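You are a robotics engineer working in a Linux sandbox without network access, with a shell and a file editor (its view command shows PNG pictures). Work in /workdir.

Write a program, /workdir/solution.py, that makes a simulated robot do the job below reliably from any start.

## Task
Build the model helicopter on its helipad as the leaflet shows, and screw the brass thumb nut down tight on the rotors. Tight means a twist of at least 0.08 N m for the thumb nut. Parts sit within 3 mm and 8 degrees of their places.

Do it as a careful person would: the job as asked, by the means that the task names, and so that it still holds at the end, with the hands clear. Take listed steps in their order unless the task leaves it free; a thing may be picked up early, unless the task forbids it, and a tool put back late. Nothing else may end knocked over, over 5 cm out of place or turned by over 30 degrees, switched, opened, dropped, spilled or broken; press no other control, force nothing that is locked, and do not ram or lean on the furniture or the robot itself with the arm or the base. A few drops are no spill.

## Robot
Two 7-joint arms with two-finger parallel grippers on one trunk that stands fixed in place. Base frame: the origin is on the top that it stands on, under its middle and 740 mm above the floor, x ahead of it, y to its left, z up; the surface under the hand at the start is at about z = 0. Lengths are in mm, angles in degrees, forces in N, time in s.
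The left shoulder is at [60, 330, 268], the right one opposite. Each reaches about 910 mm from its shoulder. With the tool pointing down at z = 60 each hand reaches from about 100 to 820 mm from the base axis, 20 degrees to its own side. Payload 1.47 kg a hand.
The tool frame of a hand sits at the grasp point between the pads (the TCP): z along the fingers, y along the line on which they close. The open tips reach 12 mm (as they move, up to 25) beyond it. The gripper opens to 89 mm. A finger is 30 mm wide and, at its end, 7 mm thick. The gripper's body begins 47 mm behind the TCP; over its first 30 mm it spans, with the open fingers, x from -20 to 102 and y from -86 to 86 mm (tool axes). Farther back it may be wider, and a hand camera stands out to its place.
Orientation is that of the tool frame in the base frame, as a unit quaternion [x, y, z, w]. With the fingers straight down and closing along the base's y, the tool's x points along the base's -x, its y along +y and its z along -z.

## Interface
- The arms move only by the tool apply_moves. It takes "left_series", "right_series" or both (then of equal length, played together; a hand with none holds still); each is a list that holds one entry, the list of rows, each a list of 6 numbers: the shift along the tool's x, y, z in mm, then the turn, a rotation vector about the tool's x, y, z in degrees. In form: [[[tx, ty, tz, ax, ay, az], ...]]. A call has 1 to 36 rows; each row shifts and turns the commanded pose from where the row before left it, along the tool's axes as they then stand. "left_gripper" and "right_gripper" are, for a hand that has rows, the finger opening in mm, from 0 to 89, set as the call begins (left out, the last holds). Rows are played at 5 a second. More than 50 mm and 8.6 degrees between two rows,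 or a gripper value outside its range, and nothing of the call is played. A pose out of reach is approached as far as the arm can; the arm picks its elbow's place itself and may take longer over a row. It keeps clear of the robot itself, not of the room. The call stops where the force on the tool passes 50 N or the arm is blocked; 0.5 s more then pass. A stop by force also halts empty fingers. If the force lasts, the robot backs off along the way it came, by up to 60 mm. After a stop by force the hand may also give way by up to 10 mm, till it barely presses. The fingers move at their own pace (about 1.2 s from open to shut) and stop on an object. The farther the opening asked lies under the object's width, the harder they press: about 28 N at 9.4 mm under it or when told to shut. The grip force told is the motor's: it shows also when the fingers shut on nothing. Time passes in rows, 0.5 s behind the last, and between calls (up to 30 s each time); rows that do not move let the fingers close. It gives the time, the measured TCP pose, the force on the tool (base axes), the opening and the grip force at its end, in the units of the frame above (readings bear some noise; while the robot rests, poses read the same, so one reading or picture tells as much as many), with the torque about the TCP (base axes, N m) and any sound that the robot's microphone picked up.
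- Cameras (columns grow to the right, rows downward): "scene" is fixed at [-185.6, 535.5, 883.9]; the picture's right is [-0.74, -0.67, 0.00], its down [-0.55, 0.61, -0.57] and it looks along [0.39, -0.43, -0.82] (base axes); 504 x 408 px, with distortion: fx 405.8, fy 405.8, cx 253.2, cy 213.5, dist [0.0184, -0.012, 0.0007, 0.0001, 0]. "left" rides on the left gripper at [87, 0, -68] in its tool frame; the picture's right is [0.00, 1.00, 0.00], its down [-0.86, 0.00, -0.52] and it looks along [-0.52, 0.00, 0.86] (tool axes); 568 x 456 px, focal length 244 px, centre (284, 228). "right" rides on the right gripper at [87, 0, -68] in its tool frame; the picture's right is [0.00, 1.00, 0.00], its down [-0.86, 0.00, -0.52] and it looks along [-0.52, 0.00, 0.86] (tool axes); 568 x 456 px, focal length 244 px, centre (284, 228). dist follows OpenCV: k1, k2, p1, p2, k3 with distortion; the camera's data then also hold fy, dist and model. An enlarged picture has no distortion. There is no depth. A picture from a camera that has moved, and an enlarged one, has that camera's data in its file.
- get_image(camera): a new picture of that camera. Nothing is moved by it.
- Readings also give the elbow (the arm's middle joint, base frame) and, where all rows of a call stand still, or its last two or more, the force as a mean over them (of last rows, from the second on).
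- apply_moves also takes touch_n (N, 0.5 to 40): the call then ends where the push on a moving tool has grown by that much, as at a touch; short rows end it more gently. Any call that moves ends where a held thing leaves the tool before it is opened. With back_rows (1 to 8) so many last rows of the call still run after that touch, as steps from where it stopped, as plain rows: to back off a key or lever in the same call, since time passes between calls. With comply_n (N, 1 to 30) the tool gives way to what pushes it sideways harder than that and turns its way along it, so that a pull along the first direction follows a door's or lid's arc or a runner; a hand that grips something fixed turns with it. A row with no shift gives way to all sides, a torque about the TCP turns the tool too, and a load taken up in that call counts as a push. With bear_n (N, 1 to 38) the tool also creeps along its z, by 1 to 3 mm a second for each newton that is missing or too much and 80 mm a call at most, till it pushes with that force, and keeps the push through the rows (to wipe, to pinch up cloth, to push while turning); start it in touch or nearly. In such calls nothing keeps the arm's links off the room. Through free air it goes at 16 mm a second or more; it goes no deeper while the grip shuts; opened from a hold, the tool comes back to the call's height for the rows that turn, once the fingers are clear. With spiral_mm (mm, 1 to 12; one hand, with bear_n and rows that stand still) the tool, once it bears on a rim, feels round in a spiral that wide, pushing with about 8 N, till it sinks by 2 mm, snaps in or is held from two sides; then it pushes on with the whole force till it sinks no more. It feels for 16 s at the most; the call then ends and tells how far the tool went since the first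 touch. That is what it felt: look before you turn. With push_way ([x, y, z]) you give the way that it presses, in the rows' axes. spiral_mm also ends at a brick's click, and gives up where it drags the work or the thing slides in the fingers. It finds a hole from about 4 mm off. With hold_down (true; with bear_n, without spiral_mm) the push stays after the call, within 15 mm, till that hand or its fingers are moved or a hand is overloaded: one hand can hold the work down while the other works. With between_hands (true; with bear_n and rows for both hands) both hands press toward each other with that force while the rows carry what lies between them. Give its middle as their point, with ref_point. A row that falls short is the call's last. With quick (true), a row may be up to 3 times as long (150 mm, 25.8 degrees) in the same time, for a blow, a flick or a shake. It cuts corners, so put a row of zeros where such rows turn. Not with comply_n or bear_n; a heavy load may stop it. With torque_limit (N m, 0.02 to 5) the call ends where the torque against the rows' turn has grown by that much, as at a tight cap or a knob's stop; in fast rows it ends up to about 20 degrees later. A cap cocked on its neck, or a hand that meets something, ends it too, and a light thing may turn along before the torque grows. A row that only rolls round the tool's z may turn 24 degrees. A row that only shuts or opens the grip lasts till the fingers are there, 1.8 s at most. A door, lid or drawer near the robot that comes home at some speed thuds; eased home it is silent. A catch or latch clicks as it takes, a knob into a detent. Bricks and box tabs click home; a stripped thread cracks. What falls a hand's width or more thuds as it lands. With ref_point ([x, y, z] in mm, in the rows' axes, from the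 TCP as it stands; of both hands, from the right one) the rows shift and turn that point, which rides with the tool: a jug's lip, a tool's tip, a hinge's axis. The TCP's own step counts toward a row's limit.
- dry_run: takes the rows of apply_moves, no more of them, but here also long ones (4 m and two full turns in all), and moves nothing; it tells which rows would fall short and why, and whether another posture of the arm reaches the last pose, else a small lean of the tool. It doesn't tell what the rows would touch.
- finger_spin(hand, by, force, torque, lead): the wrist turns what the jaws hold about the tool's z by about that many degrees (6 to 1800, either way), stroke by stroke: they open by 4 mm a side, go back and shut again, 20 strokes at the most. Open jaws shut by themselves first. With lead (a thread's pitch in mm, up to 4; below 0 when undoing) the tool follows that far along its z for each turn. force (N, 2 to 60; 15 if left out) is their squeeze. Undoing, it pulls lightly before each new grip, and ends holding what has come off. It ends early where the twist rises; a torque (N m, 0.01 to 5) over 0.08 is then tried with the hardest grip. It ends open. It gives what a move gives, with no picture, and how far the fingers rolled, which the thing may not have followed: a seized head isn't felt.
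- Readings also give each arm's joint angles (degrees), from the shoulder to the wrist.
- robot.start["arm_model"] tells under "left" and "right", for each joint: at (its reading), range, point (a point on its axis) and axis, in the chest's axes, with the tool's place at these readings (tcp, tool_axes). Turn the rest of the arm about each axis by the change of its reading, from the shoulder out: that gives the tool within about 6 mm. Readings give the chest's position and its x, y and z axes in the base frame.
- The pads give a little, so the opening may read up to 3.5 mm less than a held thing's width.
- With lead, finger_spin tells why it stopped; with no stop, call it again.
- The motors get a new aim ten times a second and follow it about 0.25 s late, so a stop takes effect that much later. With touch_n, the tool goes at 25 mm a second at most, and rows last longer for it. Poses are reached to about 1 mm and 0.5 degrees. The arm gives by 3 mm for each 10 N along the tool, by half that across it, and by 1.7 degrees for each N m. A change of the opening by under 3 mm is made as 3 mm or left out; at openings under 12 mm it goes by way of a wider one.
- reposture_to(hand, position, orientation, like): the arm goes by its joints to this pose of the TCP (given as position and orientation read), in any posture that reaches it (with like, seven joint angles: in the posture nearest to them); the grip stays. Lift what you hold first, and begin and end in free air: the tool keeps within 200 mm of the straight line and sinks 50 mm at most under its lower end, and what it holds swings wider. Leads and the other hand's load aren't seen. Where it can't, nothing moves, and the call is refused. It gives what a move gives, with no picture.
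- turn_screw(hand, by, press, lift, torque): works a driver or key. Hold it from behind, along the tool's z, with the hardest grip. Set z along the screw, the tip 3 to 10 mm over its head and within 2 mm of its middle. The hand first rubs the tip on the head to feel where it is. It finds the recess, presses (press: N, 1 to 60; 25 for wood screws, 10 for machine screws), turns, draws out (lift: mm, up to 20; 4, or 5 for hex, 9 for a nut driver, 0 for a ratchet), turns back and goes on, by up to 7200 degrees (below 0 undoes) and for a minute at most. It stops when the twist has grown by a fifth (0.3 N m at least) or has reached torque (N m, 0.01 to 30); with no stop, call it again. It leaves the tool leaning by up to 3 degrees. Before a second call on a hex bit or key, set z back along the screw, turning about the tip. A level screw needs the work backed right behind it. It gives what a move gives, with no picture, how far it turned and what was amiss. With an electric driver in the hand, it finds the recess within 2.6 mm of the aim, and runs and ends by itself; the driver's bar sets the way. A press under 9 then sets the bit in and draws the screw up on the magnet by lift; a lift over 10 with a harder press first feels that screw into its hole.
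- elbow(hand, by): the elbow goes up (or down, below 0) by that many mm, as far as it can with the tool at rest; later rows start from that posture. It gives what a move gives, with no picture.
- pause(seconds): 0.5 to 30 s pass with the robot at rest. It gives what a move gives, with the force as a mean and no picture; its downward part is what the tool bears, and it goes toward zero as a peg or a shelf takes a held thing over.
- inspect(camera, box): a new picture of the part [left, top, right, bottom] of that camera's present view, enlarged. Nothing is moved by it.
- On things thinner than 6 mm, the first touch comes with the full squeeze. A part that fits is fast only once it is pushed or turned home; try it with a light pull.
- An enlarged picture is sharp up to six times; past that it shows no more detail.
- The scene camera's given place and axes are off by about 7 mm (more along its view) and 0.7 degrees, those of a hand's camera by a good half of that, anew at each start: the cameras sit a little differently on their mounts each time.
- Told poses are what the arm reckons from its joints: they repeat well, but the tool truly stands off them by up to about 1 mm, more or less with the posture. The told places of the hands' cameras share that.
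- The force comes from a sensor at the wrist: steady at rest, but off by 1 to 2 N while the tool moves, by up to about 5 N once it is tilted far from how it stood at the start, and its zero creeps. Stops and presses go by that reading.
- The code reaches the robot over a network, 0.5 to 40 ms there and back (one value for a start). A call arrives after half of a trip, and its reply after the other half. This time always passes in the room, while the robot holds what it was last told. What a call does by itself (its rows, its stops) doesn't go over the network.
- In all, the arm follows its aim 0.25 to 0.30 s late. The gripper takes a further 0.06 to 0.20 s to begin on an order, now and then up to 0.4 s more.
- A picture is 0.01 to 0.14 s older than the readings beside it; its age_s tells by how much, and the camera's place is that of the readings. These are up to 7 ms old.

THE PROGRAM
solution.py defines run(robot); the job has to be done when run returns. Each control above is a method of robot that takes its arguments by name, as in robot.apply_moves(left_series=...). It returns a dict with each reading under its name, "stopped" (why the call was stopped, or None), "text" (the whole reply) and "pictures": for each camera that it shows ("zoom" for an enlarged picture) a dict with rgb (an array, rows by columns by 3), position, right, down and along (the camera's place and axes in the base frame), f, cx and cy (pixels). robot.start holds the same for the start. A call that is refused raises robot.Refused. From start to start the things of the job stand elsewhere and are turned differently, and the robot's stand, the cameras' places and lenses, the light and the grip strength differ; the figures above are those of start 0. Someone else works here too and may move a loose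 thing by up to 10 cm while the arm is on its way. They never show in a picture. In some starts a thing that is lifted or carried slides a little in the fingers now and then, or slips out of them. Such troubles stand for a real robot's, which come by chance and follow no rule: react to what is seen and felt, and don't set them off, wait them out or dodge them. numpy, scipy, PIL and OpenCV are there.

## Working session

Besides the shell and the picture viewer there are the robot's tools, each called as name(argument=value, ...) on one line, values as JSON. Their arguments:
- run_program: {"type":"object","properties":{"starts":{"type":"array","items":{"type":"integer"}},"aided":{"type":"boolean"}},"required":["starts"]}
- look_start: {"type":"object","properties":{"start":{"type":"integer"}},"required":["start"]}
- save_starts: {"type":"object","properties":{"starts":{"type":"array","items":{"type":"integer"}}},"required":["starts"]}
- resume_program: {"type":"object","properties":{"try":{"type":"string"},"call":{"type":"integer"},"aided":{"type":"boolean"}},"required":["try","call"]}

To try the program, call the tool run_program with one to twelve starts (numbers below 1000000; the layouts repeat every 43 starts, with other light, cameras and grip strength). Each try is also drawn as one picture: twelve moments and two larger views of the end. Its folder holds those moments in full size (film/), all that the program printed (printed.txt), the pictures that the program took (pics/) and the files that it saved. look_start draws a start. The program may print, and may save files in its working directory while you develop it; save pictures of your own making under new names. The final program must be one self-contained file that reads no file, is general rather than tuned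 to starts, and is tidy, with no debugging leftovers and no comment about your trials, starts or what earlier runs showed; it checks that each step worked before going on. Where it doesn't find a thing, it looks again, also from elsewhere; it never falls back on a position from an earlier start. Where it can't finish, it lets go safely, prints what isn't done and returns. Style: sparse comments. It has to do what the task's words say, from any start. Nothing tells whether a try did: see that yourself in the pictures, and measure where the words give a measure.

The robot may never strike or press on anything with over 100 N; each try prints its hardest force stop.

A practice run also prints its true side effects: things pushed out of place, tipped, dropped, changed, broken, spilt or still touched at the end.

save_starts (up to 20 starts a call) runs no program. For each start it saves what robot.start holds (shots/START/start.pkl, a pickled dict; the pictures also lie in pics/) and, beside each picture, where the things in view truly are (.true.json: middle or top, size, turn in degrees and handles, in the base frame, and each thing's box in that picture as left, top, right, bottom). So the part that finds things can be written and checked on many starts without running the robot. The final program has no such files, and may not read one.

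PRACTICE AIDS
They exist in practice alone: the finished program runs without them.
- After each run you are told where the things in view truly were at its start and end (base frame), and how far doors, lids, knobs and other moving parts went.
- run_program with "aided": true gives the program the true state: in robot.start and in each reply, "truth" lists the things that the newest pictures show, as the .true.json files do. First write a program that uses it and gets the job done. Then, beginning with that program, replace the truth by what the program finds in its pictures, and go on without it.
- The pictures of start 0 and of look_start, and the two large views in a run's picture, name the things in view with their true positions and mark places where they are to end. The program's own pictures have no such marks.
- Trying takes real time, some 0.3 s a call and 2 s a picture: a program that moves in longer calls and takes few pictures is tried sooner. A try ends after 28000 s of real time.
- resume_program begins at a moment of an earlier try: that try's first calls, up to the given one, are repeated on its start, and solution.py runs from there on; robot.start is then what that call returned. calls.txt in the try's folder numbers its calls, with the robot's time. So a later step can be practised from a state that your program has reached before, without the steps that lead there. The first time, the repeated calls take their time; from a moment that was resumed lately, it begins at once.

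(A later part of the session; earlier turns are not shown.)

```bash
cd /workdir && ls && wc -l src/*.py dev/*.py && cat src/a_geom.py
```

```text
build.py
dev
lib0.py
mont.py
pics
runs
shots
solution.py
src
start0
t1.py
t2.py
t2b.py
t2c.py
t3.py
t4.py
tmp
  175 src/a_geom.py
  127 src/b_models.py
  150 src/c_vision.py
  179 src/d_arm.py
  125 src/e_room.py
   19 src/mont.py
   32 dev/arms.py
   25 dev/fake.py
  143 dev/gfit.py
    5 dev/off.py
    6 dev/viz.py
   20 dev/x0.py
   14 dev/x1.py
 1020 total
import functools
import itertools

import cv2
import numpy as np
from scipy.spatial.transform import Rotation

X, Y, Z = np.eye(3)


def unit(v):
    return v / np.maximum(np.linalg.norm(v, axis=-1, keepdims=True), 1e-12)


def rot(axis, degrees=1.0):
    return Rotation.from_rotvec(np.radians(degrees) * np.asarray(axis, float)).as_matrix()


def rotvec(R):
    return np.degrees(Rotation.from_matrix(R[:3, :3]).as_rotvec())


def pose(p=(0, 0, 0), R=np.eye(3)):
    T = np.eye(4)
    T[:3, :3], T[:3, 3] = R, p
    return T


def inv(T):
    return pose(-T[:3, :3].T @ T[:3, 3], T[:3, :3].T)


def apply(T, pts):
    return np.asarray(pts, float) @ T[:3, :3].T + T[:3, 3]


def shifted(T, by):
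    return pose(T[:3, 3] + by, T[:3, :3])


def angle(a, b):
    return np.degrees(np.arccos(np.clip(np.dot(unit(a), unit(b)), -1, 1)))


def swing(a, b):
    """The smallest rotation that takes direction a to direction b."""
    axis = np.cross(a, b)
    if np.linalg.norm(axis) < 1e-9:
        axis = np.cross(a, X if abs(a[0]) < 0.9 else Y)
    return rot(unit(axis), angle(a, b))


class Solid:
    """A convex body lofted between two rings of points."""

    def __init__(self, a, b, colour):
        a, b = np.array(a, float), np.array(b, float)
        n = len(a)
        self.points, self.colour = np.vstack([a, b]), colour
        self.faces = [a, b] + [np.array([a[i], a[(i + 1) % n], b[(i + 1) % n], b[i]]) for i in range(n)]
        middles = np.array([f.mean(0) for f in self.faces])
        normals = unit(np.array([np.cross(f - m, np.roll(f, -1, 0) - m).sum(0) for f, m in zip(self.faces, middles)]))
        normals *= np.sign(np.sum(normals * (middles - self.points.mean(0)), 1))[:, None]
        self.normals, self.offsets = normals, np.sum(normals * middles, 1)
        self.edges = []
        for i in range(n):
            j, side = (i + 1) % n, normals[2 + i]
            self.edges += [(a[i], a[j], normals[0], side, 0), (b[i], b[j], normals[1], side, 0),
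                           (a[j], b[j], side, normals[2 + j], 0)]


def level(outline, z):
    return [(x, y, z) for x, y in outline]


def prism(outline, z0, z1, colour, top=None):
    return Solid(level(outline, z0), level(outline if top is None else top, z1), colour)


def mirrored(half):
    return list(half) + [(x, -y) for x, y in half[::-1]]


def circle(x, y, r, n=24):
    return [(x + r * np.cos(a), y + r * np.sin(a)) for a in np.arange(n) * 2 * np.pi / n]


def rect(x0, x1, y0, y1):
    return [(x0, y0), (x1, y0), (x1, y1), (x0, y1)]


def chamfered(x0, x1, y, cx, cy):
    return mirrored([(x0, cy - y), (x0 + cx, -y), (x1 - cx, -y), (x1, cy - y)])


def marking(ring, normal, bright):
    """Edges of a painted shape or hole; bright is +1 if its inside is the lighter side, -1 if the darker."""
    ring, normal = np.array(ring, float), np.array(normal, float)
    if np.cross(ring - ring.mean(0), np.roll(ring, -1, 0) - ring.mean(0)).sum(0) @ normal < 0:
        ring = ring[::-1]
    return [(p, q, normal, normal, bright) for p, q in zip(ring, np.roll(ring, -1, 0))]


class Shape:
    """Convex solids with points sampled along their edges."""

    def __init__(self, solids, markings=(), step=1.5):
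        self.solids = solids
        self.points = np.vstack([s.points for s in solids])
        self.normals = np.vstack([s.normals for s in solids])
        self.offsets = np.concatenate([s.offsets for s in solids])
        self.first = np.cumsum([0] + [len(s.offsets) for s in solids[:-1]])
        self.low, self.high = self.points.min(0), self.points.max(0)
        self.middle, self.radius = (self.low + self.high) / 2, np.linalg.norm(self.high - self.low) / 2
        edges = [e for s in solids for e in s.edges] + list(markings)
        p, q, n1, n2, bright = (np.array(c) for c in zip(*edges))
        self.ends = p, q  #DEV
        count = np.maximum(1, np.round(np.linalg.norm(q - p, axis=1) / step)).astype(int)
        k = np.repeat(np.arange(len(p)), count)
        t = np.concatenate([(np.arange(c) + 0.5) / c for c in count])
        at = p[k] + (q - p)[k] * t[:, None]
        painted = k >= len(edges) - len(markings)
        beside = unit(np.cross(unit(n1 + n2)[k], (q - p)[k]))
        buried = (self.distance(at + 0.12 * unit(n1 + n2)[k] + 0.2 * beside) < 0) & \
                 (self.distance(at + 0.12 * unit(n1 + n2)[k] - 0.2 * beside) < 0)
        flush = np.zeros(len(k), bool)
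        for n in (n1[k], n2[k]):
            onward = unit(np.cross(n, (q - p)[k]))
            flat = [(self.distance(at + s * onward - 0.1 * n) < 0) & (self.distance(at + s * onward + 0.1 * n) > 0)
                    for s in (0.5, -0.5)]
            flush |= flat[0] & flat[1]
        keep = painted | ~(buried | flush)
        k = self.edge = k[keep]
        self.along, self.at = t[keep], at[keep]
        self.tangent, self.n1, self.n2, self.bright = unit(q - p)[k], n1[k], n2[k], bright[k]
        self.sharp = painted[keep] | (np.sum(self.n1 * self.n2, 1) < 0.9)
        self.probes = np.vstack([self.points, self.at[np.unique(np.round(self.at / 3), axis=0, return_index=True)[1]]])

    def distances(self, pts):
        return np.maximum.reduceat(pts @ self.normals.T - self.offsets, self.first, axis=1)

    def distance(self, pts):
        """A lower bound of each point's distance from the shape; negative inside."""
        return self.distances(pts).min(1)

    def least_distance(self, pts, enough):
        near = pts[np.maximum(self.low - pts, pts - self.high).max(1) < enough]
        return min(enough, self.distance(near).min()) if len(near) else enough

    def hides(self, pts, eye, grow=-0.15):
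        """Whether the shape lies between each point and the eye."""
        gap = self.offsets + grow - pts @ self.normals.T
        rate = (eye - pts) @ self.normals.T
        t = gap / np.where(np.abs(rate) < 1e-9, 1e-9, rate)
        enter = np.maximum.reduceat(np.where(rate <= -1e-9, t, 0), self.first, axis=1)
        leave = np.minimum.reduceat(np.where(rate > -1e-9, t, 1), self.first, axis=1)
        return (np.maximum(enter, 0) < np.minimum(leave, 1)).any(1)

    def seen_edges(self, eye):
        """Indices of the edge points in sight from the eye, and which of them lie on an outline."""
        ray = eye - self.at
        f1, f2 = np.sum(ray * self.n1, 1) > 0, np.sum(ray * self.n2, 1) > 0
        k = np.flatnonzero((f1 != f2) | (f1 & self.sharp))
        k = k[~self.hides(self.at[k], eye)]
        return k, (f1 != f2)[k]


def gap(shape, T, others, enough=30):
    """The least distance from a shape at a pose to other (shape, pose) pairs, as far as it is under enough."""
    for other, P in others:
        if np.linalg.norm(apply(P, other.middle) - apply(T, shape.middle)) < shape.radius + other.radius + enough:
            between = inv(P) @ T
            enough = other.least_distance(apply(between, shape.probes), enough)
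            enough = shape.least_distance(apply(inv(between), other.probes), enough)
    return enough
```

```bash
cd /workdir && cat src/b_models.py && cat src/c_vision.py
```

```text
from a_geom import *

# Parts are modelled upright, nose toward +x, with their underside at z = 0.


def pin(x, y, z0, z1, colour="wood", tip=1.8):
    return [prism(circle(x, y, 3, 16), z0, z1 - 1.5, colour),
            prism(circle(x, y, 3, 16), z1 - 1.5, z1, colour, circle(x, y, tip, 16))]


def holes(spots, z, up):
    return [e for x, y in spots for e in marking(level(circle(x, y, 3.3), z), Z * up, -1)]


def side_panels(y, boxes, bright):
    return [e for s in (-1, 1) for box in boxes
            for e in marking([(x, s * y, z) for x, z in rect(*box)], Y * s, bright)]


def bar(section, x0, x1, colour):
    return Solid([(x0, y, z) for y, z in section], [(x1, y, z) for y, z in section], colour)


def helipad_shape():
    solids = [prism(rect(-135, 135, -55, 55), 0, 18, "dark"), prism(circle(-78, 0, 5), 18, 57, "wood")]
    paint = [(rect(-131.5, 131.5, -51.4, 51.4), 1), (rect(-129.9, 129.9, -49.9, 49.9), -1),
             (circle(52.3, 0, 49.8, 64), 1), (circle(52.3, 0, 46, 64), -1), ([(108.3, -18), (126, 0), (108.3, 18)], 1)]
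    return Shape(solids + pin(33, 0, 18, 42) + pin(67, 0, 18, 42),
                 [e for ring, bright in paint for e in marking(level(ring, 18.2), Z, bright)], 3)


def gear_shape():
    solids = [prism(chamfered(-27, 27, 12.8, 3.5, 3), 7, 15, "dark")]
    for s in (-1, 1):
        solids.append(bar([(25 * s + y, 3 + z) for y, z in chamfered(-3, 3, 3, 1.5, 1.5)], -41.5, 41.5, "dark"))
        leg = [(14 * s, 15), (27 * s, 5.5), (23 * s, 4), (12 * s, 11)]
        solids += [bar(leg, x - 3, x + 3, "dark") for x in (-20, 20)]
    spots = [(-17, 0), (17, 0)]
    return Shape(solids, holes(spots, 15, 1) + holes(spots, 7, -1))


def cabin_shape():
    solids = [prism(rect(-35, 29, -22, 22), 0, 42, "grey"),
              prism(mirrored([(29, -22), (55, -18), (65, -8)]), 0, 16, "grey"),
              prism(mirrored([(-65, -12), (-35, -21.8)]), 0, 24, "grey")]
    solids += pin(-3, 0, 42, 110, "brass", 2) + pin(-23, 0, 42, 51) + pin(44, -8, 16, 25) + pin(44, 8, 16, 25)
    solids += pin(-58, 0, 24, 33) + pin(-45, 0, 24, 33)
    panels = side_panels(22, [(-27, -9, 24, 37), (1, 19, 24, 37), (-34, 28, 10, 17)], 0)
    return Shape(solids, panels + holes([(-20, 0), (14, 0)], 0, -1))


def boom_shape():
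    solids = [prism(mirrored([(-66, -7), (36, -11), (66, -11)]), 0, 15, "grey"),
              prism(rect(-36, -18, -24, 24), 9.5, 12.5, "orange")]
    return Shape(solids + pin(-58, 0, 15, 24) + pin(-45, 0, 15, 24), holes([(44, 0), (57, 0)], 0, -1))


def canopy_shape():
    base, top = mirrored([(-17, -21), (7, -17.5), (17, -8)]), mirrored([(-17, -17.5), (-7, -15), (-2, -7.5)])
    return Shape([prism(base, 0, 12, "blue"), prism(base, 12, 25, "blue", top)], holes([(-3, -8), (-3, 8)], 0, -1), 1)


def fin_shape():
    outline = [(-11, 12), (17, 12), (-3, 33), (-17, 33)]
    blade = Solid([(x, -3, z) for x, z in outline], [(x, 3, z) for x, z in outline], "red")
    return Shape([prism(chamfered(-11, 17, 7, 2, 2), 0, 12, "red"), blade], holes([(-3.5, 0), (9.5, 0)], 0, -1), 1)


def cowl_shape():
    spots = [(-16, 0), (4, 0)]
    return Shape([prism(mirrored([(-26, -12), (-18, -17), (18, -17), (26, -9)]), 0, 16, "white")],
                 holes(spots, 16, 1) + holes(spots, 0, -1) + side_panels(17, [(-12, 10, 5, 11)], -1), 1)


def rotor_shape():
    solids = [prism(circle(0, 0, 11), 0, 14, "grey")]
    for x0, x1, colour in (-104, -88, "yellow"), (-88, 88, "dark"), (88, 104, "yellow"):
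        solids.append(prism(rect(x0, x1, -6.4, 6.4), 7.5, 10.7, colour))
    tips = [e for x0 in (-104, 88) for z, up in ((10.7, 1), (7.5, -1))
            for e in marking(level(rect(x0, x0 + 16, -6.4, 6.4), z), Z * up, 1)[1 if x0 < 0 else 3::4]]
    return Shape(solids, holes([(0, 0)], 14, 1) + holes([(0, 0)], 0, -1) + tips)


def spacer_shape():
    return Shape([prism(circle(0, 0, 8), 0, 12, "steel")], holes([(0, 0)], 12, 1) + holes([(0, 0)], 0, -1), 1)


def nut_shape():
    return Shape([prism(circle(0, 0, 13), 4, 13, "brass"), prism(circle(0, 0, 7), 0, 4, "brass")],
                 holes([(0, 0)], 13, 1) + holes([(0, 0)], 0, -1), 1)


def leaflet_shape():
    """A tent of card; the origin lies at the middle of its printed face's lower edge."""
    outline = [(0, 0), (193, 0), (135, 265)]
    return Shape([Solid([(x, -210, z) for x, z in outline], [(x, 210, z) for x, z in outline], "white")], step=6)


def slab(x0, x1, y0, y1, z0, z1, step):
    return Shape([prism(rect(x0, x1, y0, y1), z0, z1, "room")], step=step)


TABLE = slab(-300, 1200, -1200, 1200, -400, 0, 1000), np.eye(4)
TRUNK = slab(-300, 75, -55, 55, 0, 130, 20), np.eye(4)
SHAPES = {"board": slab(-140, 140, -380, 380, 0, 8, 3), "leaflet": leaflet_shape(),
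          "helipad": helipad_shape(), "gear": gear_shape(), "cabin": cabin_shape(), "boom": boom_shape(),
          "canopy": canopy_shape(), "fin": fin_shape(), "cowl": cowl_shape(), "rotor": rotor_shape(),
          "spacer": spacer_shape(), "nut": nut_shape()}


def fingertip(opening):
    """How far the tips reach beyond the TCP: the fingers swing on 55 mm links."""
    return np.sqrt(55 ** 2 - (opening / 2 - 9) ** 2) - 30


@functools.lru_cache(maxsize=None)
def hand_shape(opening):
    tip, y = fingertip(opening), opening / 2
    solids = [prism(rect(-20, 20, -52, 52), -77, -47, "hand"), prism(rect(-40, 40, -62, 62), -160, -77, "hand"),
              prism(rect(68, 102, -24, 24), -98, -55, "camera")]
    for s in (-1, 1):
        solids += [prism(rect(-15, 15, s * y, s * (y + 7)), tip - 48, tip, "finger"),
                   prism(rect(-13, 13, s * (y + 7), s * (y + 27)), tip - 48, tip - 13, "hand",
                         rect(-13, 13, s * (y + 7), s * (y + 13))),
                   prism(rect(-19, 19, s * 10, s * max(50, y + 42)), -77, tip - 46, "hand",
                         rect(-19, 19, s * (y + 3), s * (y + 36)))]
    return Shape(solids, step=6)
from b_models import *

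CAMERA = pose([87, 0, -68], rot(Y, -31.2) @ rot(Z, 90))
FOCAL, PICTURE = 244.3, np.array([568, 456])


class View:
    """A picture with its camera; blockers are (shape, pose) pairs of the robot that stand in it."""

    def __init__(self, picture, mount=np.eye(4), blockers=()):
        axes = np.c_[picture["right"], picture["down"], picture["along"]]
        self.told = pose(picture["position"], Rotation.from_matrix(axes).as_matrix())
        self.camera, self.blockers = self.told @ mount, list(blockers)
        self.f, self.centre = picture["f"], np.array([picture["cx"], picture["cy"]]) - 0.5
        self.rgb = picture["rgb"]
        self.size = np.array(self.rgb.shape[1::-1])
        self.image = cv2.GaussianBlur(self.rgb.astype(np.float32), (0, 0), 0.9)

    @property
    def eye(self):
        return self.camera[:3, 3]

    def project(self, pts):
        q = apply(inv(self.camera), pts)
        return q[..., :2] / np.maximum(q[..., 2:], 1) * self.f + self.centre

    def rays(self, pixels):
        q = (np.asarray(pixels, float) - self.centre) / self.f
        return np.concatenate([q, np.ones_like(q[..., :1])], -1) @ self.camera[:3, :3].T

    def on_level(self, pixels, z):
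        rays = self.rays(pixels)
        return self.eye + rays * ((z - self.eye[2]) / np.minimum(rays[..., 2:], -1e-3))

    def mm_per_pixel(self, pts):
        return np.maximum((pts - self.eye) @ self.camera[:3, 2], 1) / self.f

    def clear(self, pts, others=()):
        """Whether each point lies in the picture with nothing in front of it."""
        u = self.project(pts)
        ok = np.all((u > 4) & (u < self.size - 5), 1)
        for shape, T in self.blockers + list(others):
            k = np.flatnonzero(ok)
            eye, local = apply(inv(T), self.eye), apply(inv(T), pts[k])
            near = np.linalg.norm(np.cross(unit(local - eye), shape.middle - eye), axis=1) < shape.radius + 1
            if near.any() and shape.distance(eye[None])[0] > 1:
                ok[k[near]] = ~shape.hides(local[near], eye, 0.3)
        return ok


def sample(image, pixels):
    pixels = pixels.astype(np.float32)
    return cv2.remap(image, pixels[..., 0], pixels[..., 1], cv2.INTER_LINEAR, borderMode=cv2.BORDER_REPLICATE)


class Edges:
    """The model edges that a view should show, each with the nearest strong edge found across it."""

    def __init__(self, view, shape, T, reach, others=()):
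        k, outline = shape.seen_edges(apply(inv(T), view.eye))
        ok = view.clear(apply(T, shape.at[k]), others)
        k, self.outline = k[ok], outline[ok] | (shape.bright[k[ok]] != 0)
        self.view, self.local, self.count = view, shape.at[k], len(k)
        if not len(k):
            return
        pts = apply(T, self.local)
        u = view.project(pts)
        ahead = view.project(apply(T, self.local + 0.1 * shape.tangent[k])) - u
        along = unit(ahead)
        self.normal, self.scale = np.c_[along[:, 1], -along[:, 0]], view.mm_per_pixel(pts)
        self.length = np.minimum(np.linalg.norm(ahead, axis=1) * self.scale / 0.1, 1)
        span = float(np.clip(reach / np.median(self.scale), 2, 45))
        step = max(0.5, span / 24)
        s = np.arange(-np.ceil(span / step) - 2, np.ceil(span / step) + 3) * step
        line = u[:, None] + self.normal[:, None] * s[:, None]
        profile = sum(sample(view.image, line + a * along[:, None]) for a in (-1.5, 0, 1.5)) / 3
        change = (profile[:, 2:] - profile[:, :-2]) / max(1, step)
        strength = np.linalg.norm(change, axis=2) / (profile.mean((1, 2))[:, None] + 20)
        strength[shape.bright[k][:, None] * change[..., :2].sum(2) < 0] = 0
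        left, mid, right = strength[:, :-2], strength[:, 1:-1], strength[:, 2:]
        merit = np.where((mid > left) & (mid >= right) & (mid > 0.03), np.minimum(mid, 0.3) ** 0.7, 0)
        merit *= np.exp(-1.5 * (s[2:-2] / span) ** 2)
        best = np.arange(len(k)), merit.argmax(1)
        bend = np.minimum(left[best] - 2 * mid[best] + right[best], -1e-6)
        offset = s[2:-2][best[1]] + step * np.clip(0.5 * (left[best] - right[best]) / bend, -0.5, 0.5)
        self.found = u + self.normal * offset[:, None]
        self.weight = np.minimum(mid[best] / 0.1, 1) * (merit[best] > 0) * self.length

    def errors(self, T, offset=np.zeros(3)):
        """Distances in mm across the edges, and their gradients with respect to the points."""
        pts = apply(T, self.local) - offset
        view = self.view
        u = view.project(pts)
        slope = np.c_[self.normal, -np.sum(self.normal * (u - view.centre), 1) / view.f] @ view.camera[:3, :3].T
        return np.sum((u - self.found) * self.normal, 1) * self.scale, slope, pts


class Fit:
    """The pose of a shape fitted to the edges in some views; support is the share of its edges that were met.

    spread gives how far the guess may be off (shift, then turn, along the given axes), play how far each camera may.
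    With calibrate, the common error of the cameras' mount is fitted as well.
    """

    def __init__(self, shape, guess, views, reaches, spread=(20,) * 6, axes=np.eye(3), others=(), play=0.4,
                 calibrate=False):
        self.pose, self.mount, self.support, self.seen = guess, np.eye(4), 0.0, 0
        offsets, drift = np.zeros((len(views), 3)), np.zeros(6)
        stiffness = 1 / np.r_[spread, np.repeat((4, 0.5) if calibrate else (1e-4, 1e-4), 3),
                              np.full(offsets.size, play if len(views) > 1 else 1e-4)] ** 2
        for reach in reaches:
            T, middle = self.pose, apply(self.pose, shape.middle)
            self.edges = [Edges(v, shape, shifted(T, -d), reach, others) for v, d in zip(views, offsets)]
            rows = [self.equations(e, i, middle, axes, offsets) for i, e in enumerate(self.edges) if e.count]
            if not rows:
                return
            J, error, weight, scale = (np.concatenate(c) for c in zip(*rows))
            gone = np.r_[(middle - apply(guess, shape.middle)) @ axes, rotvec(T[:3, :3] @ guess[:3, :3].T) @ axes,
                         drift, offsets.ravel()]
            x = np.zeros(len(gone))
            for narrowing in (1, 0.6, 0.4, 0.25, 0.18):
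                w = weight / (1 + ((error + J @ x) / np.maximum(reach * narrowing, 0.6 * scale)) ** 2) ** 2
                x = np.linalg.solve(J.T @ (J * w[:, None]) + np.diag(stiffness), -J.T @ (error * w) - stiffness * gone)
            R = rot(axes @ x[3:6])
            self.pose = pose(middle + axes @ x[:3] - R @ middle, R) @ T
            offsets += x[12:].reshape(-1, 3)
            if calibrate:
                drift += x[6:12]
                self.mount = self.mount @ pose(x[6:9], rot(x[9:12]))
                for view in views:
                    view.camera = view.camera @ pose(x[6:9], rot(x[9:12]))
        self.offsets, self.supports = offsets, []
        met = expected = 0
        for e, d in zip(self.edges, offsets):
            if e.count:
                share = np.where(e.outline, 1, 0.4)
                hit = np.sum(share * e.weight * np.exp(-(e.errors(self.pose, d)[0] / (0.3 + e.scale)) ** 2))
                met, expected = met + hit, expected + np.sum(share * e.length)
                self.supports.append(hit / np.sum(share * e.length))
        self.support, self.seen = met / expected, expected

    def equations(self, edges, index, middle, axes, offsets):
        error, slope, pts = edges.errors(self.pose, offsets[index])
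        R, degree = edges.view.camera[:3, :3], np.radians(1)
        J = np.zeros((edges.count, 12 + offsets.size))
        J[:, :6] = np.c_[slope @ axes, degree * np.cross(pts - middle, slope) @ axes]
        J[:, 6:12] = -np.c_[slope @ R, degree * np.cross(pts - edges.view.eye, slope) @ R]
        J[:, 12 + 3 * index:15 + 3 * index] = -slope
        weight = edges.weight * min(1, 80 / edges.count) / (0.12 ** 2 + (0.5 * edges.scale) ** 2)
        return J, error, weight, edges.scale
```

```bash
cd /workdir && cat src/d_arm.py && cat src/e_room.py
```

```text
from c_vision import *

DOWN = np.diag([-1.0, 1.0, -1.0])


class Trouble(Exception):
    """A step did not work."""


class Arm:
    """One arm: its kinematics, its latest readings, its camera and its moves."""

    def __init__(self, robot, side, readings):
        self.robot, self.side, self.readings = robot, side, readings
        model = robot.start["arm_model"][side]
        chest = pose(readings["chest position"], np.array(readings["chest axes"]).T)
        self.zero, self.range = np.array(model["at"]), np.array(model["range"])
        self.pivots, self.axes = apply(chest, model["point"]), unit(np.array(model["axis"]) @ chest[:3, :3].T)
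        self.tip = chest @ pose(model["tcp"], Rotation.from_matrix(np.array(model["tool_axes"]).T).as_matrix())
        self.base, self.sign = self.pivots[0], self.axes[0, 2]
        self.aim, self.mount, self.load = self.tool, np.eye(4), None
        self.rest = np.array([25.0, -22, 0, 55, 0, 95, 0])

    def read(self, name):
        return np.array(self.readings[f"{self.side}_{name}"], float)

    @property
    def tool(self):
        return pose(self.read("position"), Rotation.from_quat(self.read("orientation")).as_matrix())

    @property
    def joints(self):
        return self.read("joint angles")

    @property
    def width(self):
        return float(self.read("gripper_width"))

    def forward(self, q):
        """The tool pose and each joint's pivot and axis."""
        turns = Rotation.from_rotvec(self.axes * np.radians(q - self.zero)[:, None]).as_matrix()
        R, t, pivots, axes = np.eye(3), np.zeros(3), [], []
        for turn, p, a in zip(turns, self.pivots, self.axes):
            pivots.append(R @ p + t)
            axes.append(R @ a)
            R = R @ turn
            t = pivots[-1] - R @ p
        return pose(t, R) @ self.tip, np.array(pivots), np.array(axes)

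    def balls(self, q):
        """Rows of x, y, z, radius that cover the arm: 9 up to the elbow, 9 to the wrist, the rest for the hand."""
        T, (shoulder, _, upper, elbow, _, wrist, _), axes = self.forward(q)
        fore = axes[4] * np.sign(axes[4] @ (wrist - elbow))
        out = [(shoulder - Z * h, r) for h, r in ((255, 64), (180, 48), (100, 48))]
        out += [(shoulder + (upper - shoulder) * t + axes[1] * self.sign * o, r) for t, o, r in
                ((0, -20, 54), (0, 85, 52), (0.25, 88, 50), (0.47, 80, 50), (0.5, 10, 52), (0.75, 0, 52))]
        out += [(elbow - axes[3] * self.sign * o, 48) for o in (0, 70)]
        out += [(wrist - fore * d - axes[j] * self.sign * o, r) for d, j, o, r in
                ((312, 3, 65, 48), (242, 3, 20, 48), (172, 3, 0, 45), (112, 5, 20, 45), (57, 5, 60, 38),
                 (0, 5, 65, 40), (0, 5, 0, 42))]
        out += [(apply(T, p), r) for p, r in (((0, 0, -255), 42), ((0, 0, -205), 42), ((0, 0, -155), 42),
                                              ((0, 0, -105), 45), ((0, 42, -60), 32), ((0, -42, -60), 32),
                                              ((0, 0, -5), 35), ((85, 0, -82), 26), ((60, 0, -125), 20))]
        return np.array([(*p, r) for p, r in out])

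    def solve(self, T, seed, held=None):
        """Joint angles near the seed for a tool pose, one joint being held as it is, or None."""
        q, free = np.array(seed, float), [j for j in range(7) if j != held]
        for _ in range(20):
            now, pivots, axes = self.forward(q)
            error = np.r_[(T[:3, 3] - now[:3, 3]) / 300, np.radians(rotvec(T[:3, :3] @ now[:3, :3].T))]
            if np.abs(error).max() < 1e-3:
                q = (q + 180) % 360 - 180
                within = np.all((q > self.range[:, 0] + 8) & (q < self.range[:, 1] - 8)) and 30 < q[3] < 169
                return q if within else None
            J = np.c_[np.cross(axes, now[:3, 3] - pivots) / 300, axes].T[:, free]
            step = np.degrees(J.T @ np.linalg.solve(J @ J.T + 3e-4 * np.eye(6), error))
            q[free] += step * min(1, 30 / np.abs(step[:-1]).max())
        return None

    def postures(self, T):
        """Elbow-up postures for a tool pose; those with the wrist flipped, which reach nearer, come last."""
        wrist = T[:3, 3] - 247 * T[:3, 2] - self.base
        bearing = self.sign * np.degrees(np.arctan2(wrist[1], wrist[0]))
        seeds = [(2, [0, -15, 0, 125, 0, 70]), (2, [-35, -15, 35, 125, 20, 70]), (2, [35, -15, -35, 125, -20, 70]),
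                 (4, [-50, -15, 50, 140, -158, -40]), (4, [50, -15, -50, 140, 158, -40])]
        for held, seed in seeds if np.linalg.norm(wrist) < 720 else ():
            seed = np.r_[seed, 0] + np.eye(7)[0] * bearing
            twist = self.forward(seed)[0][:3, :3].T @ T[:3, :3]
            roll = np.degrees(np.arctan2(twist[1, 0] - twist[0, 1], twist[0, 0] + twist[1, 1]))
            seed[6] = roll * np.sign(self.axes[6] @ self.tip[:3, 2])
            q = self.solve(T, seed, held)
            if q is not None and abs(q[2]) > 90:
                q[:3] = (q[0] % 360 - 180, -q[1], q[2] % 360 - 180)
            if q is not None and abs(q[0]) < 150 and self.forward(q)[1][3, 2] > 300:
                yield q

    def call(self, name, **arguments):
        reply = getattr(self.robot, name)(**arguments)
        self.readings.update(reply)
        return reply

    def rows(self, goal, step):
        start = self.aim
        shift, turn = goal[:3, 3] - start[:3, 3], rotvec(start[:3, :3].T @ goal[:3, :3])
        n = int(max(1, np.ceil(np.linalg.norm(shift) / step), np.ceil(np.linalg.norm(turn) / min(8, step))))
        return [np.r_[(start[:3, :3] @ rot(turn, i / n)).T @ shift / n, turn / n].tolist() for i in range(n)]

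    def play(self, rows, opening=None, **options):
        if opening is not None:
            options[f"{self.side}_gripper"] = float(np.clip(opening, 0, 89))
        return self.call("apply_moves", **{f"{self.side}_series": [rows]}, **options)

    def move(self, goal, step=30, **options):
        """Moves in a straight line; returns why it was stopped, or None."""
        rows = self.rows(goal, step)
        for i in range(0, len(rows), 36):
            stopped = self.play(rows[i:i + 36], **options)["stopped"]
            if stopped:
                self.aim = self.tool
                return stopped
        self.aim = goal
        return None

    def grip(self, opening):
        self.play([[0.0] * 6], opening)

    def swing(self, q, goal=None):
        """Turns the joints evenly to q, in shorter stretches where the robot refuses a long one."""
        start, done = self.joints, 0
        span = np.abs(q - start)[:6].max()
        step = 1 / np.ceil(span / 50 + 1e-6)
        while done < 0.999:
            share = min(1, done + step)
            like = start + (q - start) * share
            T = goal if share > 0.999 and goal is not None else self.forward(like)[0]
            try:
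                reply = self.call("reposture_to", hand=self.side, position=T[:3, 3].tolist(), like=like.tolist(),
                                  orientation=Rotation.from_matrix(T[:3, :3]).as_quat().tolist())
            except self.robot.Refused as refusal:
                step /= 2
                if step * span < 4:
                    raise Trouble(f"the {self.side} arm finds no way") from refusal
                continue
            self.aim, done = self.tool if reply["stopped"] else T, share
            if reply["stopped"]:
                raise Trouble(f"the {self.side} arm was stopped: {reply['stopped']}")

    def picture(self, centre, half_width):
        """An enlarged picture round a pixel."""
        half = PICTURE / PICTURE[0] * np.clip(half_width, PICTURE[0] / 12, PICTURE[0] / 2)
        centre = np.clip(centre, half, PICTURE - half)
        box = np.round(np.r_[centre - half, centre + half]).astype(int).tolist()
        return self.robot.inspect(camera=self.side, box=box)["pictures"]["zoom"]

    def view(self, picture):
        return View(picture, self.mount, [(hand_shape(round(self.width)), self.tool)])

    def look(self, pts, border=15):
        """An enlarged view of some points."""
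        q = apply(inv(self.tool @ CAMERA @ self.mount), pts)
        q = q[q[:, 2] > 20]
        if not len(q):
            raise Trouble("nothing to see from here")
        u = np.clip(q[:, :2] / q[:, 2:] * FOCAL + PICTURE / 2, 0, PICTURE)
        half = (u.max(0) - u.min(0)) / 2 + border * FOCAL / q[:, 2].mean()
        return self.view(self.picture((u.max(0) + u.min(0)) / 2, np.max(half * PICTURE[0] / PICTURE)))

    def panorama(self):
        """The part of the camera's field that the hand leaves free, enlarged tile by tile."""
        scale, size = 3, (3 * 568, 3 * 296)
        whole = dict(f=FOCAL * scale, cx=284 * scale, cy=228 * scale, rgb=np.zeros((*size[::-1], 3), np.uint8))
        for centre in itertools.product((95, 284, 473), (76, 222)):
            tile = self.picture(centre, 97)
            k = whole["f"] / tile["f"]
            M = np.array([[k, 0, whole["cx"] - 0.5 - k * (tile["cx"] - 0.5)],
                          [0, k, whole["cy"] - 0.5 - k * (tile["cy"] - 0.5)]])
            cv2.warpAffine(tile["rgb"], M, size, whole["rgb"], borderMode=cv2.BORDER_TRANSPARENT)
        return self.view({**tile, **whole})
from d_arm import *


def ball_gap(a, b):
    return (np.linalg.norm(a[:, None, :3] - b[:, :3], axis=2) - a[:, None, 3] - b[:, 3]).min()


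def sighting(point, distance, yaw, lean, aside=0):
    """A tool pose from which the camera has the point in the field that the hand leaves free."""
    R = rot(Z, yaw) @ rot(Y, lean) @ DOWN
    return pose(point - R @ (rot(X, aside) @ rot(Y, -15) @ Z * distance + CAMERA[:3, 3]), R)


class Room:
    """What stands where, and how the arms get about without meeting it."""

    def __init__(self, robot):
        readings = dict(robot.start)
        self.arms = [Arm(robot, side, readings) for side in ("left", "right")]
        self.things = {}
        self.wall = max(510, np.max(self.arms[0].balls(self.arms[0].joints) @ (0, 1, 0, 1)) + 10)
        self.floor = 140

    def other(self, arm):
        return self.arms[arm is self.arms[0]]

    def standing(self, *without):
        return [thing for name, thing in self.things.items() if name not in without]

    def obstacles(self, *without):
        return [TABLE, TRUNK] + self.standing(*without)

    def arm_gaps(self, arm, q, idle):
        """The room to spare between the arm and the idle arm, itself, the wall and the things."""
        balls = arm.balls(q)
        centres, radii = balls[9:21, :3], balls[9:21, 3]
        return np.array([ball_gap(balls[9:], self.other(arm).balls(idle)), ball_gap(balls[:9], balls[15:]),
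                         ball_gap(balls[11:15], balls[23:]), self.wall - np.max(balls[3:, 1] + balls[3:, 3]),
                         min(np.min(shape.distance(apply(inv(T), centres)) - radii) for shape, T in self.obstacles())])

    def posture(self, arm, T, near=None):
        """A clear posture for a tool pose, or None; with near, one that follows on from those joint angles."""
        options = arm.postures(T) if near is None else (arm.solve(T, near, held) for held in (2, None))
        idle = self.other(arm).rest
        return next((q for q in options if q is not None and self.arm_gaps(arm, q, idle).min() > 15), None)

    def hand_gap(self, T, opening, load, enough=30):
        """The room to spare round a hand and its load on their way through the air."""
        bodies = [(hand_shape(round(opening)), T)] + ([(load[0], T @ load[1])] if load else [])
        return min(min(gap(shape, P, self.obstacles(), enough), apply(P, shape.points)[:, 2].min() - self.floor + 20)
                   for shape, P in bodies)

    def spare(self, arm, q):
        return np.r_[self.arm_gaps(arm, q, self.other(arm).joints), self.hand_gap(arm.forward(q)[0], arm.width, arm.load)]

    def travel(self, arm, q, goal=None):
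        """Takes the arm to a posture by the most direct way that is clear."""
        def lifted(joints, by):
            T = shifted(arm.forward(joints)[0], Z * by)
            return arm.solve(T, joints)

        def tightest(legs):
            for a, b in zip(legs, legs[1:]):
                for share in np.linspace(0, 1, int(np.abs(b - a).max() / 6) + 3)[1:]:
                    yield self.spare(arm, a + (b - a) * share)

        start = arm.joints
        needed = np.min([(12, 10, 10, 8, 12, 18), self.spare(arm, start) - 4, self.spare(arm, q) - 4], 0)
        middle = np.r_[(start[0] + q[0]) / 2, -25, 0, 105, 0, 100, (start[6] + q[6]) / 2]
        ways = [[]]
        for by in (70, 160):
            up, down = lifted(start, by), lifted(q, by)
            ways += [[down], [up], [up, down]]
        ways += [[middle], [up, middle], [middle, down], [up, middle, down], [arm.rest], [up, arm.rest, down]]
        for way in ways:
            if all(via is not None for via in way) and all(np.all(r >= needed) for r in tightest([start, *way, q])):
                for via in way:
                    arm.swing(via)
                arm.swing(q, goal)
                return
        raise Trouble(f"no clear way for the {arm.side} arm")

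    def retire(self, arm):
        if np.abs(arm.joints - arm.rest)[[1, 3]].max() > 8:
            self.travel(arm, arm.rest)

    def go(self, arm, T, q):
        self.retire(self.other(arm))
        self.travel(arm, q, T)

    def in_sight(self, arm, q, pts, without):
        """The share of the points that no arm or thing hides from the camera."""
        eye = apply(arm.forward(q)[0], CAMERA[:3, 3])
        balls = np.vstack([arm.balls(q)[:18], self.other(arm).balls(self.other(arm).rest)])
        t = np.clip((balls[:, :3] - eye) @ (pts - eye).T / np.sum((pts - eye) ** 2, 1), 0, 1)
        hidden = (np.linalg.norm(eye + t[..., None] * (pts - eye) - balls[:, None, :3], axis=2) < balls[:, 3:]).any(0)
        for shape, T in self.standing("board", *without):
            hidden |= shape.hides(apply(inv(T), pts), apply(inv(T), eye))
        return 1 - hidden.mean()

    def observe(self, pts, name=None, earlier=(), arms=None, leans=(15, 0, -12, 35), yaws=range(0, 360, 45)):
        """A view of some points, taken from a direction well apart from those of the earlier views."""
        middle = (pts.min(0) + pts.max(0)) / 2
        distance = np.clip(2 * np.linalg.norm(pts - middle, axis=1).max(), 225, 330)
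        options = []
        for arm, yaw, lean, aside in itertools.product(arms or self.arms, yaws, leans, (0, -22, 22)):
            T = sighting(middle, distance, yaw, lean, aside)
            apart = min([angle(apply(T, CAMERA[:3, 3]) - middle, view.eye - middle) for view in earlier] + [38])
            way = np.linalg.norm(T[:3, 3] - arm.tool[:3, 3]) + np.linalg.norm(rotvec(arm.tool.T @ T))
            options.append((way + 25 * (38 - apart) + 2 * abs(aside) + 2 * abs(lean - 8), len(options), arm, T))
        found = []
        for cost, index, arm, T in sorted(options):
            if found and cost > min(found)[0] or len(found) > 15:
                break
            q = self.posture(arm, T) if self.hand_gap(T, arm.width, arm.load) > 20 else None
            if q is not None:
                cost += 300 * (q[5] < 0) + 1500 * (1 - self.in_sight(arm, q, pts[::len(pts) // 40 + 1], [name]))
                found.append((cost + 0.5 * np.abs(q - arm.joints).max(), index, arm, T, q))
        for _, _, arm, T, q in sorted(found):
            try:
                self.go(arm, T, q)
                return arm.look(pts, 25)
            except Trouble:
                continue
        raise Trouble("no place to look from")
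```

```bash
cd /workdir && cat t4.py dev/x1.py dev/fake.py dev/off.py dev/viz.py src/mont.py build.py; ls runs | tail -20; ls runs/024_start0
```

```text
CLOSE=True
def run(robot):
    room=Room(robot); L,R=room.arms; log={'pano':[],'cal':[],'close':{}}; rs=[robot.start]
    room.things['leaflet']=SHAPES['leaflet'],pose([435,0,0])
    for a,s in ((L,1),(R,-1)):
        T=sighting(np.array([320,s*170,0.]),470,0,15); room.go(a,T,room.posture(a,T))
        log['pano'].append(pack(a,a.panorama())); rs.append(robot.get_image(camera=a.side)); log['plain '+a.side]=rs[-1]['pictures'][a.side]
    Tr=log['truth']=truth(rs); pickle.dump(log,open('log.pkl','wb'))
    if not CLOSE: return
    t=Tr['helicopter leaflet']; room.things['leaflet']=SHAPES['leaflet'],pose(t['centre'][:2]+[0],rot(Z,t['yaw']+90))@pose([-96.5,0,0])
    room.wall=Tr['helicopter project board']['centre'][1]+600
    for k,n in NAMES.items():
        if n in Tr: room.things[k]=SHAPES[k.rstrip('2')],tpose(Tr[n],k)
    sh,P=room.things['helipad']; pts=apply(P,sh.points)
    for a in (R,L):
        for yaws,leans in (((180,),(0,)),((45,90),(30,)),((270,315),(30,)),((135,225),(-15,))):
            try: log['cal'].append(pack(a,room.observe(pts,'helipad',arms=[a],yaws=yaws,leans=leans)))
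            except Trouble as e: print('cal',a.side,yaws,e)
    for k in sorted([k for k in NAMES if k in room.things and k!='helipad'],key=lambda k:-room.things[k][1][1,3]):
        sh,P=room.things[k]; vs=[]; log['close'][k]=[]
        for i in range(2):
            t0=time.process_time()
            try: vs.append(room.observe(apply(P,sh.points),k,vs))
            except Trouble as e: print(k,e); continue
            a=min(room.arms,key=lambda a:np.linalg.norm(a.tool[:3,3]-vs[-1].eye)); log['close'][k].append(pack(a,vs[-1]))
    log['truth end']=truth([robot.get_image(camera='scene')])
    pickle.dump(log,open('log.pkl','wb'))
import pickle,time
NAMES={'helipad':'helipad','gear':'landing gear','cabin':'cabin','boom':'tail boom','canopy':'canopy','fin':'tail fin','cowl':'engine cowl','rotor':'rotor','rotor2':'rotor2','spacer':'rotor spacer','nut':'thumb nut'}
def truth(rs):
    d={}
    for r in rs:
      for t in r.get('truth',[]):
        n=t['name']
        if n=='rotor' and n in d and np.linalg.norm(np.subtract(d[n]['centre'],t['centre']))>5: n+='2'
        d[n]=t
    return d
def tpose(t,kind):
    sh=SHAPES[kind.rstrip('2')]
    return pose(t['centre'][:2]+[t['centre'][2]-sh.middle[2]],rot(Z,t['yaw']))
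def pack(a,v): return dict(side=a.side,tool=a.tool,width=a.width,pic=dict(rgb=v.rgb,f=v.f,cx=v.centre[0]+.5,cy=v.centre[1]+.5,position=v.told[:3,3],right=v.told[:3,0],down=v.told[:3,1],along=v.told[:3,2]))
import pickle,sys,json,numpy as np
sys.path[:0]=['/workdir/src','/workdir/dev']
from d_arm import *
class Rb:
    class Refused(Exception): pass
    def __init__(s,n):
        s.start=pickle.load(open(f'/workdir/shots/{n}/start.pkl','rb')); s.rd=dict(s.start); s.n=0
        s.start['truth']=[t for c in ('scene','left','right') for t in json.load(open(f'/workdir/shots/{n}/pics/000_{c}.true.json'))['things']]
        s.arms={k:Arm(s,k,s.rd) for k in ('left','right')}
    def put(s,side,q,T,dt):
        s.rd.update({f'{side}_joint angles':list(q),f'{side}_position':T[:3,3].tolist(),f'{side}_orientation':Rotation.from_matrix(T[:3,:3]).as_quat().tolist(),'stopped':None}); s.rd['clock']+=dt; s.n+=1
        return dict(s.rd)
    def reposture_to(s,hand,position,orientation,like):
        return s.put(hand,like,pose(position,Rotation.from_quat(orientation).as_matrix()),.7+np.abs(s.arms[hand].joints-like).max()/50)
    def apply_moves(s,**k):
        side='left' if 'left_series' in k else 'right'; a=s.arms[side]; T=a.tool; q=a.joints
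        for r in k[side+'_series'][0]:
            T=T@pose(r[:3],rot(r[3:])); q2=a.solve(T,q); q=q if q2 is None else q2
        if side+'_gripper' in k: s.rd[side+'_gripper_width']=k[side+'_gripper']
        return s.put(side,q,T,.5+.2*len(k[side+'_series'][0]))
    def inspect(s,camera,box):
        C=s.arms[camera].tool@CAMERA; k=568/(box[2]-box[0])
        p=dict(rgb=np.zeros((456,568,3),np.uint8),f=FOCAL*k,cx=(284-box[0])*k,cy=(228-box[1])*k,position=C[:3,3],right=C[:3,0],down=C[:3,1],along=C[:3,2])
        return dict(pictures={'zoom':p,camera:p})
    def get_image(s,camera): return s.inspect(camera if camera!='scene' else 'left',[0,0,568,456])|({'pictures':{'scene':0}} if camera=='scene' else {})
import sys,os; sys.path[:0]=['/workdir','/workdir/dev']
import fake,solution,time
os.chdir('/workdir/tmp')
for n in sys.argv[1:]:
    rb=fake.Rb(int(n)); t=time.time(); solution.run(rb); print('start',n,'calls',rb.n,'clock',rb.rd['clock'],'cpu',time.time()-t)
def draw(v,items,others=()):
    im=np.ascontiguousarray((255*(v.rgb[:,:,::-1]/255.)**.6).astype(np.uint8))
    for (sh,T),col in zip(items,[(255,0,255),(0,255,255),(0,0,255),(255,255,0)]*9):
        k,_=sh.seen_edges(apply(inv(T),v.eye)); p=apply(T,sh.at[k]); p=p[v.clear(p,[o for o in list(items)+list(others) if o[0] is not sh])]
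        for u in v.project(p): cv2.circle(im,tuple(int(x) for x in np.round(u*8)),7,col,-1,cv2.LINE_AA,3)
    return im
import sys, cv2, numpy as np
def mont(files, out, cols=3, rot=False, scale=1.0, label=True):
    ims=[]
    for f in files:
        im=cv2.imread(f) if isinstance(f,str) else f
        if rot: im=cv2.rotate(im,cv2.ROTATE_180)
        if scale!=1: im=cv2.resize(im,None,fx=scale,fy=scale,interpolation=cv2.INTER_AREA if scale<1 else cv2.INTER_CUBIC)
        if label and isinstance(f,str):
            im=im.copy(); cv2.putText(im,'/'.join(f.split('/')[-3::2]),(3,14),0,0.45,(0,255,255),1)
        ims.append(im)
    h=max(i.shape[0] for i in ims); w=max(i.shape[1] for i in ims)
    rows=(len(ims)+cols-1)//cols
    M=np.zeros((rows*h,cols*w,3),np.uint8)
    for k,i in enumerate(ims): M[k//cols*h:k//cols*h+i.shape[0],k%cols*w:k%cols*w+i.shape[1]]=i
    cv2.imwrite(out,M)
if __name__=='__main__':
    import argparse
    p=argparse.ArgumentParser(); p.add_argument('out'); p.add_argument('files',nargs='+'); p.add_argument('-c',type=int,default=3); p.add_argument('-r',action='store_true'); p.add_argument('-s',type=float,default=1)
    a=p.parse_args(); mont(a.files,a.out,a.c,a.r,a.s)
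import sys,re
out=[]
for f in [a for a in sys.argv[1:] if a[0]!='-']:
    s=open(f).read()
    s=re.sub(r'^from [a-z]_\w+ import \*\n','',s,flags=re.M)
    s=re.sub(r'^.*#DEV\n','',s,flags=re.M) if '--final' in sys.argv else s
    out.append(s.strip('\n')+'\n')
open('/workdir/solution.py','w').write('\n\n'.join(out))
016_start1
017_start1
018_start1
019_start1
020_start1
021_start1
022_start5
023_start10
023_start3
023_start5
024_start0
024_start1
024_start11
024_start2
024_start3
024_start4
024_start6
024_start7
024_start8
024_start9
calls.txt
film
film.png
log.pkl
pics
printed.txt
solution.py
```

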